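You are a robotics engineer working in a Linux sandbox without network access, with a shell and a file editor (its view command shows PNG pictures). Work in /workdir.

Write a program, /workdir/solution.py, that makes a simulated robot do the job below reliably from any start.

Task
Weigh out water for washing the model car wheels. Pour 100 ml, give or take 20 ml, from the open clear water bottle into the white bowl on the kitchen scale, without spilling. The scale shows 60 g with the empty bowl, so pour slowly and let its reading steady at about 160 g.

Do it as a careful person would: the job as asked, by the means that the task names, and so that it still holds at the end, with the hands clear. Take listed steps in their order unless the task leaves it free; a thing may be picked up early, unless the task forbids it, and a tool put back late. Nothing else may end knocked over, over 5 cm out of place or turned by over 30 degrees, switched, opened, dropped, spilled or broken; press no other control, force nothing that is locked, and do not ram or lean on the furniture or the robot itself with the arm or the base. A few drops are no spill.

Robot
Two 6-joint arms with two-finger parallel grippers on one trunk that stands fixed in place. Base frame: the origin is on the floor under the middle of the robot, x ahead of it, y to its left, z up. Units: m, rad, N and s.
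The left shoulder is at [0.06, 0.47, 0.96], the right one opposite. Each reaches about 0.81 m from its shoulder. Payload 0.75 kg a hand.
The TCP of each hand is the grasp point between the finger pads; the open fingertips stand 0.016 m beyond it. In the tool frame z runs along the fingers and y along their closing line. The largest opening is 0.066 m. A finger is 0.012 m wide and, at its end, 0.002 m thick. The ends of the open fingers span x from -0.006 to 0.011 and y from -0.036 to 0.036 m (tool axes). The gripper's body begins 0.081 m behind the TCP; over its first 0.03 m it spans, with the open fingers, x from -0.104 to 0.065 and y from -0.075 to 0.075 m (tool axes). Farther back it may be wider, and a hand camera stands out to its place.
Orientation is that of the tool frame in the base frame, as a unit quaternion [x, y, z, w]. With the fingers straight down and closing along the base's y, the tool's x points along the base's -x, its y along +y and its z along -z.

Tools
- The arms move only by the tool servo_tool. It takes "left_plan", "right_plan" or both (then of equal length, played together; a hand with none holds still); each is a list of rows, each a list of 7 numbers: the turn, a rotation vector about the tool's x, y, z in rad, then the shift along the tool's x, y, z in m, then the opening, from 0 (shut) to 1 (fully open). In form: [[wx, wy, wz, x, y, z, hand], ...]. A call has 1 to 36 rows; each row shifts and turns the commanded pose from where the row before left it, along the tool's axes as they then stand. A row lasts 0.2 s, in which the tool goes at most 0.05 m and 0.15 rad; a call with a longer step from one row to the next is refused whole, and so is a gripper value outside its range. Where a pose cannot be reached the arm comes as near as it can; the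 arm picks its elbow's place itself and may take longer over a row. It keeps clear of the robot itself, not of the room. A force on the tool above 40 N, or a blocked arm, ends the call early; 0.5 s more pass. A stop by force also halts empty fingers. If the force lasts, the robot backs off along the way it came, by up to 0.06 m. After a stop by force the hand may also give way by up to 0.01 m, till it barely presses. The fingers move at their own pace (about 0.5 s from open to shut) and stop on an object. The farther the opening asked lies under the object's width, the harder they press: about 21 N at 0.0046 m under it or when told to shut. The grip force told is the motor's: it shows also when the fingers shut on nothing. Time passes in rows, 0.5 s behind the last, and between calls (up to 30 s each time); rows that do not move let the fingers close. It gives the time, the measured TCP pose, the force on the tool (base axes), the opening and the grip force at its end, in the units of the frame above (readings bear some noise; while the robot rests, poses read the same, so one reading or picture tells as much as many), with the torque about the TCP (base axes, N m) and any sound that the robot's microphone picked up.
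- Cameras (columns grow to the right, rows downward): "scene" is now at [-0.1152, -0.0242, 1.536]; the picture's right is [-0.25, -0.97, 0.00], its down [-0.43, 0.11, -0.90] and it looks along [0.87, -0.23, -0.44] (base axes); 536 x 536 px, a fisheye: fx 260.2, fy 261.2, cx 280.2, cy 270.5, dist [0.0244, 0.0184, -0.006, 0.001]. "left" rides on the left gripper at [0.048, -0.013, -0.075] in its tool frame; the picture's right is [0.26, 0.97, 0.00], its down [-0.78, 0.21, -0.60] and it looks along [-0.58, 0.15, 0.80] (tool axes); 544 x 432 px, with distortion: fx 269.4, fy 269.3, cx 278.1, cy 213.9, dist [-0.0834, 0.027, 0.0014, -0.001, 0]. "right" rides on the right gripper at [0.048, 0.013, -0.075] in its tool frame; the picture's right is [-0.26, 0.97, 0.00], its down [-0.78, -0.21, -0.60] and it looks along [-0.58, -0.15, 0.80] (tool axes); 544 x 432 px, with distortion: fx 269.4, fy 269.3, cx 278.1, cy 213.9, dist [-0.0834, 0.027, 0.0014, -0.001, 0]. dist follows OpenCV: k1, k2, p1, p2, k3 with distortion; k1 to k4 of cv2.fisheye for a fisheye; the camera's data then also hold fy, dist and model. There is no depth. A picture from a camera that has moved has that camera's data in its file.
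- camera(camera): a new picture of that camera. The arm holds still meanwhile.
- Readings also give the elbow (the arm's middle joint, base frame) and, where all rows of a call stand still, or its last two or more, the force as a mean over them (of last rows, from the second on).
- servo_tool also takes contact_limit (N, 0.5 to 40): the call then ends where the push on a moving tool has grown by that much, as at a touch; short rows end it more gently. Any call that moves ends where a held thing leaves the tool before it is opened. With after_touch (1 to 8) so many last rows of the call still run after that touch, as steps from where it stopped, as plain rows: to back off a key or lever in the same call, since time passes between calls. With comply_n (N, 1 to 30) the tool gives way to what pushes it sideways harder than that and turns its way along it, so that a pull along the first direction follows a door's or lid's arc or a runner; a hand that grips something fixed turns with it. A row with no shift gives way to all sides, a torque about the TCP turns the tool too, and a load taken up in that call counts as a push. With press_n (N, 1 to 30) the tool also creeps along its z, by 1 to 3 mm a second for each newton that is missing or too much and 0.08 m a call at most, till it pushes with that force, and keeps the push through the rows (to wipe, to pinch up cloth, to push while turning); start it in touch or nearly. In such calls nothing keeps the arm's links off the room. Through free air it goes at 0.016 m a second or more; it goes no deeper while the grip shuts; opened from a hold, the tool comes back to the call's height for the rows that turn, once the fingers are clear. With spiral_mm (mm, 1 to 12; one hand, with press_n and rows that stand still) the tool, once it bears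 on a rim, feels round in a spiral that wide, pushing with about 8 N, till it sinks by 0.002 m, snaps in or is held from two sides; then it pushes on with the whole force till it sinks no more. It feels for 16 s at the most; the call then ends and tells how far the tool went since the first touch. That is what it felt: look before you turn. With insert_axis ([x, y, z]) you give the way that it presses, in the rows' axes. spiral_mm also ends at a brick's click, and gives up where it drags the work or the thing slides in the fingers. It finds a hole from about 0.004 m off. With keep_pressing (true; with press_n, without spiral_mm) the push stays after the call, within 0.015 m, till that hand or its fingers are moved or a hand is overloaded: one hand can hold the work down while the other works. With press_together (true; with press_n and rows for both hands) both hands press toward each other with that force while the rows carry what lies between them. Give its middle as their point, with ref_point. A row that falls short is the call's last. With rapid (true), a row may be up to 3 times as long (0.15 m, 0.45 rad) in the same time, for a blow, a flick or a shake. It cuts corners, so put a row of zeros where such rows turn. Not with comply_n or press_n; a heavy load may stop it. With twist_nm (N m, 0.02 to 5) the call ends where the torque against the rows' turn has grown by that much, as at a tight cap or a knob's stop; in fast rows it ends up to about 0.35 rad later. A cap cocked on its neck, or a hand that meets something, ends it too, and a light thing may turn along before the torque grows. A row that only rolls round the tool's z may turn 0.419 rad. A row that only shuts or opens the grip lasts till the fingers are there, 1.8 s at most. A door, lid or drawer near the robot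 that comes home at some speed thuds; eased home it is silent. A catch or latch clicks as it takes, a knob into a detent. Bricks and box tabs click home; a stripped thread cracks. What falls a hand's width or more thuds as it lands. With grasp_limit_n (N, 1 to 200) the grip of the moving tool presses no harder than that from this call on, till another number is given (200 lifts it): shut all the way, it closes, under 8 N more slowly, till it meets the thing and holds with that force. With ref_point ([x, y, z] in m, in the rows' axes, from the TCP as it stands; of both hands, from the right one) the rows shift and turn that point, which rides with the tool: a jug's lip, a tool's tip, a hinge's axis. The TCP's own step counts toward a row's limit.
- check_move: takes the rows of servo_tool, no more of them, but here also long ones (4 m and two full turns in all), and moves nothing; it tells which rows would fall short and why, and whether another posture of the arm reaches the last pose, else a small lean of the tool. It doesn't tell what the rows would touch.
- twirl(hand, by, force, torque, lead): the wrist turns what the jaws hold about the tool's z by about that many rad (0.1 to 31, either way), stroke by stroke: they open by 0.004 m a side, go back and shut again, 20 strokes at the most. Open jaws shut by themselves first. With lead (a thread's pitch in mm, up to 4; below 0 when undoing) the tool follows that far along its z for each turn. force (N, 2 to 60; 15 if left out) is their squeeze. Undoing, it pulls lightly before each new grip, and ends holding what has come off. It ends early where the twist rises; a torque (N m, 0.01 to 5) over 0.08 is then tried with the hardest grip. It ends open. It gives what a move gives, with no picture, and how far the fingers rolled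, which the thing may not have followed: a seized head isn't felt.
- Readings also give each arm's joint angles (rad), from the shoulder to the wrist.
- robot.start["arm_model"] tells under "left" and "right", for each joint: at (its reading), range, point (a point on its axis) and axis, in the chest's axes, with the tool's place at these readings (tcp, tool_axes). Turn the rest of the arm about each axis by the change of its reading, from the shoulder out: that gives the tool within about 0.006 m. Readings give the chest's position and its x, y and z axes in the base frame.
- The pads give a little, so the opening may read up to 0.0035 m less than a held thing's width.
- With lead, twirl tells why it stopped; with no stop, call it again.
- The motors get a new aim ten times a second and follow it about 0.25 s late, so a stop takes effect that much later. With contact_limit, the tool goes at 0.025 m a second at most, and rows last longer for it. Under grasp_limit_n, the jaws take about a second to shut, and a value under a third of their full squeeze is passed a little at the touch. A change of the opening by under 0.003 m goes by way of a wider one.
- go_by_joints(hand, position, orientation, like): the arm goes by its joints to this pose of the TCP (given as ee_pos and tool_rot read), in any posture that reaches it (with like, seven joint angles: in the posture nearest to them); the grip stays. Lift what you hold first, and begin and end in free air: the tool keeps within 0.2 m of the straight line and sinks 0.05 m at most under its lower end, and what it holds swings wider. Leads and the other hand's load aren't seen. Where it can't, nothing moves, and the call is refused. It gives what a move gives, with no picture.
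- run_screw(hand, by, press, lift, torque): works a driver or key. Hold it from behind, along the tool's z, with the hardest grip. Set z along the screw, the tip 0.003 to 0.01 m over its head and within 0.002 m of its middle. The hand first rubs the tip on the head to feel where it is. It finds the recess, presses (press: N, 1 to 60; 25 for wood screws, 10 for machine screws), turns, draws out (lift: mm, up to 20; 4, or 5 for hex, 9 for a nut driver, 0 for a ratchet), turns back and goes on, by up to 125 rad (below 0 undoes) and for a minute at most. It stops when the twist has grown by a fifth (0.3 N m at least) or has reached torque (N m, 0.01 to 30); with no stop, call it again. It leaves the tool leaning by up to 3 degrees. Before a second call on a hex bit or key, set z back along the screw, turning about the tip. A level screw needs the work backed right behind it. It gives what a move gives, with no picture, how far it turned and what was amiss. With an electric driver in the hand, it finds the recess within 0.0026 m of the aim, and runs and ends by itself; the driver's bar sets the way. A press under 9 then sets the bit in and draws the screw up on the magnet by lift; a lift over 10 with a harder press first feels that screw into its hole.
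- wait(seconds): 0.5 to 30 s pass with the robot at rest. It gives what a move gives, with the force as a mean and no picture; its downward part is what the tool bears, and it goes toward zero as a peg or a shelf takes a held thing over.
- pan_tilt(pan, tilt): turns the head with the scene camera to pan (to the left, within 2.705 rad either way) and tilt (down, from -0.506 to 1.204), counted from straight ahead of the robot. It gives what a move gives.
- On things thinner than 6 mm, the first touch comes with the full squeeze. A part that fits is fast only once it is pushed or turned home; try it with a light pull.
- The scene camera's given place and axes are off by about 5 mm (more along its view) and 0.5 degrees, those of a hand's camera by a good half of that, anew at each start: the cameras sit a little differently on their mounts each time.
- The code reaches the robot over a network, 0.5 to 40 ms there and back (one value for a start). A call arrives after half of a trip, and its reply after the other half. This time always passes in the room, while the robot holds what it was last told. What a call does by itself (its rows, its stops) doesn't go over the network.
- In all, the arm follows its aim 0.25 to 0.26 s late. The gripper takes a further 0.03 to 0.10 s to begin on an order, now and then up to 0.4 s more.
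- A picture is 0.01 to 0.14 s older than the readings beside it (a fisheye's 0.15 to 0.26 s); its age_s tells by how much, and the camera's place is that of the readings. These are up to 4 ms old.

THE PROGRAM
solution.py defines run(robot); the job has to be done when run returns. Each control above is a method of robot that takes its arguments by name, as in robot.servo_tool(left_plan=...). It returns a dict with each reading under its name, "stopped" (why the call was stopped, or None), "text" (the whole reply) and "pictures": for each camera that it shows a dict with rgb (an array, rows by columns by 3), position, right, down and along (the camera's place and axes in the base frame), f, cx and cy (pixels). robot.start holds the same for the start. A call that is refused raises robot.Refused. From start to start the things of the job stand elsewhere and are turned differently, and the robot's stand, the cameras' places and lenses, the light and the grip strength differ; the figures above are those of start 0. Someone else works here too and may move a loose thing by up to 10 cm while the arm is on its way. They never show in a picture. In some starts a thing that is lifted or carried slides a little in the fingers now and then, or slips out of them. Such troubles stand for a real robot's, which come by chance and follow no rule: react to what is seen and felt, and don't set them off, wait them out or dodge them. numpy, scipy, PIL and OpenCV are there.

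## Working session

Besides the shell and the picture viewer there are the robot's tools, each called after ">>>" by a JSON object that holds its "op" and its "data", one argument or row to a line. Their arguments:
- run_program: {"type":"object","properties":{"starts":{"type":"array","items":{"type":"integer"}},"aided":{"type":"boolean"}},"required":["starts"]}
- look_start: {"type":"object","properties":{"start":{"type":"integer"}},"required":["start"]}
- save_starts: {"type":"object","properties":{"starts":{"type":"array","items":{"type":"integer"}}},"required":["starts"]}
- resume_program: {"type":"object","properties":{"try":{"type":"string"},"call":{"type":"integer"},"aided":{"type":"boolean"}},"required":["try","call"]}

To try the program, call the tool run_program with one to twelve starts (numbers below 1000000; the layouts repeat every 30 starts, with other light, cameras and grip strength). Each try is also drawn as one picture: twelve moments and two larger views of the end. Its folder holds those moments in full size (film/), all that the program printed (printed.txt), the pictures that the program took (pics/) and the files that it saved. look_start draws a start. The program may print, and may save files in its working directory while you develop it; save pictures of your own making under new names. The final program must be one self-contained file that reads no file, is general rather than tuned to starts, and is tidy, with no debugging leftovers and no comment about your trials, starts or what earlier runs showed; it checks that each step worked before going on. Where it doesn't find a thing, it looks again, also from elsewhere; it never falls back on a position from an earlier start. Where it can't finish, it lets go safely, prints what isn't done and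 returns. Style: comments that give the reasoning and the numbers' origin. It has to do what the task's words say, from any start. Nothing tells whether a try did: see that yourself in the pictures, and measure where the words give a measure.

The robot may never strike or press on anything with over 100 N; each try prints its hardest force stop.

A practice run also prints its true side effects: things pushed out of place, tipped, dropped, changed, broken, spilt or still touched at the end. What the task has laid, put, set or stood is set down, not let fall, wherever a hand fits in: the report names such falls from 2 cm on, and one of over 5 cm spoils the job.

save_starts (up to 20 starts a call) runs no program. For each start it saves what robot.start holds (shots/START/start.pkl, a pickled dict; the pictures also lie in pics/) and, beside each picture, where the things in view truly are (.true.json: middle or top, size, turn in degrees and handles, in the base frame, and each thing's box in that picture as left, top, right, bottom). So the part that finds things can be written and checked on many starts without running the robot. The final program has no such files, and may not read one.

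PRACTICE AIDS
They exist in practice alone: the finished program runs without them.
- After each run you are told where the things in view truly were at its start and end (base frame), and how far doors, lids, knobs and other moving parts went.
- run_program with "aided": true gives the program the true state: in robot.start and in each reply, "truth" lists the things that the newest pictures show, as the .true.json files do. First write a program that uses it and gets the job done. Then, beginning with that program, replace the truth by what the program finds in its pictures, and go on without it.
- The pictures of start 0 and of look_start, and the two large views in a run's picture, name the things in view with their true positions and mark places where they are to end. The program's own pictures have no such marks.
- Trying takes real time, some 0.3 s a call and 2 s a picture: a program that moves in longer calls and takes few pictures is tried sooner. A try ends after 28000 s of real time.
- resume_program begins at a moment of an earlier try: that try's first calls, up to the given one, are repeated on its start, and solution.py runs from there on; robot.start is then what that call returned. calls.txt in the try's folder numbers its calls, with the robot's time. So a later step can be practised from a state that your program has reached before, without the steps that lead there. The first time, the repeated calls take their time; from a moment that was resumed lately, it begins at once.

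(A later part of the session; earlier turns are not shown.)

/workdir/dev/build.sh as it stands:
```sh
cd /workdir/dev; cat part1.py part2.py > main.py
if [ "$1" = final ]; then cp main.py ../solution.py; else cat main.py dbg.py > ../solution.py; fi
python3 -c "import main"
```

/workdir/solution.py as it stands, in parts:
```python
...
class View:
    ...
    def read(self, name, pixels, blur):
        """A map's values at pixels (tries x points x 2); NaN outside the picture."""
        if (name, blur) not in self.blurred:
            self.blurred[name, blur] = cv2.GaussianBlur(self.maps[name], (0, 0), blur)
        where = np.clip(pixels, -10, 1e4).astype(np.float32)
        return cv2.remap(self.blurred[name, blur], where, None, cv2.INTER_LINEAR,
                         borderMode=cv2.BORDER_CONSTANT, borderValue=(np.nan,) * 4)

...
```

>>> {"op": "run_program", "data": {
  "starts": [447,442,422,451],
  "aided": true
}}

```text
start 447: the program ran to its end; ended at 128 s after 182 calls; force stops 0; side effects: none; picture: runs/021_start447/film.png
truly, at the start (base frame, m): water bottle middle [0.554, -0.188, 0.906], turned 112.0 degrees; wash bowl middle [0.549, 0.011, 0.849], turned -135.0 degrees; kitchen scale middle [0.536, -0.001, 0.809], turned -45.0 degrees; kitchen scale tare button middle [0.514, -0.101, 0.819], slid to -0.0 (shut 0.0, open 0.002)
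truly, at the end (base frame, m): water bottle middle [0.553, -0.188, 0.906], turned 113.0 degrees; wash bowl middle [0.549, 0.011, 0.849], turned -135.0 degrees; kitchen scale tare button middle [0.514, -0.101, 0.819], slid to -0.0 (shut 0.0, open 0.002); soldering station heat dial middle [0.755, -0.15, 0.887], turned to 0.0 degrees (shut 0.0, open 270.0); kitchen scale middle [0.536, -0.001, 0.809], turned -45.0 degrees; soldering station middle [0.791, -0.157, 0.84], turned -45.0 degrees
truly, parts that move: kitchen scale tare button slides from 0 (shut) to 2 (open) mm: -0 at the start, -0 to -0 on the way, -0 at the end; soldering station heat dial turns from 0 (shut) to 270 (open) degrees: 0 at the start, 0 to 0 on the way, 0 at the end
The scale has steadied at 158 g: 98 ml are in the bowl.

start 442: the program ran to its end; ended at 126 s after 169 calls; force stops 0; side effects: none; picture: runs/021_start442/film.png
truly, at the start (base frame, m): water bottle middle [0.623, -0.169, 0.906], turned -78.0 degrees; wash bowl middle [0.584, 0.047, 0.849], turned -135.0 degrees; kitchen scale middle [0.571, 0.034, 0.809], turned -45.0 degrees
truly, at the end (base frame, m): water bottle middle [0.624, -0.17, 0.906], turned -78.0 degrees; wash bowl middle [0.584, 0.047, 0.849], turned -135.0 degrees; kitchen scale tare button middle [0.549, -0.066, 0.819], slid to -0.0 (shut 0.0, open 0.002); soldering iron cord middle [0.735, -0.21, 0.808]; kitchen scale middle [0.571, 0.034, 0.809], turned -45.0 degrees; soldering station heat dial middle [0.791, -0.115, 0.887], turned to 0.0 degrees (shut 0.0, open 270.0)
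truly, parts that move: soldering station heat dial turns from 0 (shut) to 270 (open) degrees: 0 at the start, 0 to 0 on the way, 0 at the end; kitchen scale tare button slides from 0 (shut) to 2 (open) mm: -0 at the start, -0 to -0 on the way, -0 at the end; top sideboard drawer slides from 0 (shut) to 308 (open) mm: 0 at the start, 0 to 0 on the way, 0 at the end
The scale has steadied at 156 g: 96 ml are in the bowl.

start 422: the program ran to its end; ended at 130 s after 172 calls; force stops 0; side effects: none; picture: runs/021_start422/film.png
truly, at the start (base frame, m): water bottle middle [0.64, -0.179, 0.906], turned -41.0 degrees; wash bowl middle [0.584, 0.047, 0.849], turned -135.0 degrees; kitchen scale tare button middle [0.549, -0.066, 0.819], slid to -0.0 (shut 0.0, open 0.002); kitchen scale middle [0.571, 0.034, 0.809], turned -45.0 degrees
truly, at the end (base frame, m): water bottle middle [0.641, -0.181, 0.906], turned -43.0 degrees; wash bowl middle [0.584, 0.047, 0.849], turned -135.0 degrees; kitchen scale tare button middle [0.549, -0.066, 0.819], slid to -0.0 (shut 0.0, open 0.002); kitchen scale middle [0.571, 0.034, 0.809], turned -45.0 degrees; soldering station heat dial middle [0.791, -0.115, 0.887], turned to 0.0 degrees (shut 0.0, open 270.0)
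truly, parts that move: kitchen scale tare button slides from 0 (shut) to 2 (open) mm: -0 at the start, -0 to -0 on the way, -0 at the end; soldering station heat dial turns from 0 (shut) to 270 (open) degrees: 0 at the start, 0 to 0 on the way, 0 at the end; top sideboard drawer slides from 0 (shut) to 308 (open) mm: 0 at the start, 0 to 0 on the way, 0 at the end
The scale has steadied at 154 g: 94 ml are in the bowl.

start 451: the program ran to its end; ended at 227 s after 269 calls; force stops 0; side effects: none; picture: runs/021_start451/film.png
truly, at the start (base frame, m): water bottle middle [0.646, -0.097, 0.906], turned 133.0 degrees; wash bowl middle [0.584, 0.047, 0.849], turned -135.0 degrees; kitchen scale tare button middle [0.549, -0.066, 0.819], slid to -0.0 (shut 0.0, open 0.002); kitchen scale middle [0.571, 0.034, 0.809], turned -45.0 degrees
truly, at the end (base frame, m): water bottle middle [0.647, -0.099, 0.906], turned 138.0 degrees; wash bowl middle [0.584, 0.047, 0.849], turned -135.0 degrees; kitchen scale tare button middle [0.549, -0.066, 0.819], slid to -0.0 (shut 0.0, open 0.002); soldering iron cord middle [0.735, -0.21, 0.808]; kitchen scale middle [0.571, 0.034, 0.809], turned -45.0 degrees; soldering station heat dial middle [0.791, -0.115, 0.887], turned to 0.0 degrees (shut 0.0, open 270.0)
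truly, parts that move: kitchen scale tare button slides from 0 (shut) to 2 (open) mm: -0 at the start, -0 to -0 on the way, -0 at the end; soldering station heat dial turns from 0 (shut) to 270 (open) degrees: 0 at the start, 0 to 0 on the way, 0 at the end
The scale has steadied at 156 g: 96 ml are in the bowl.
```

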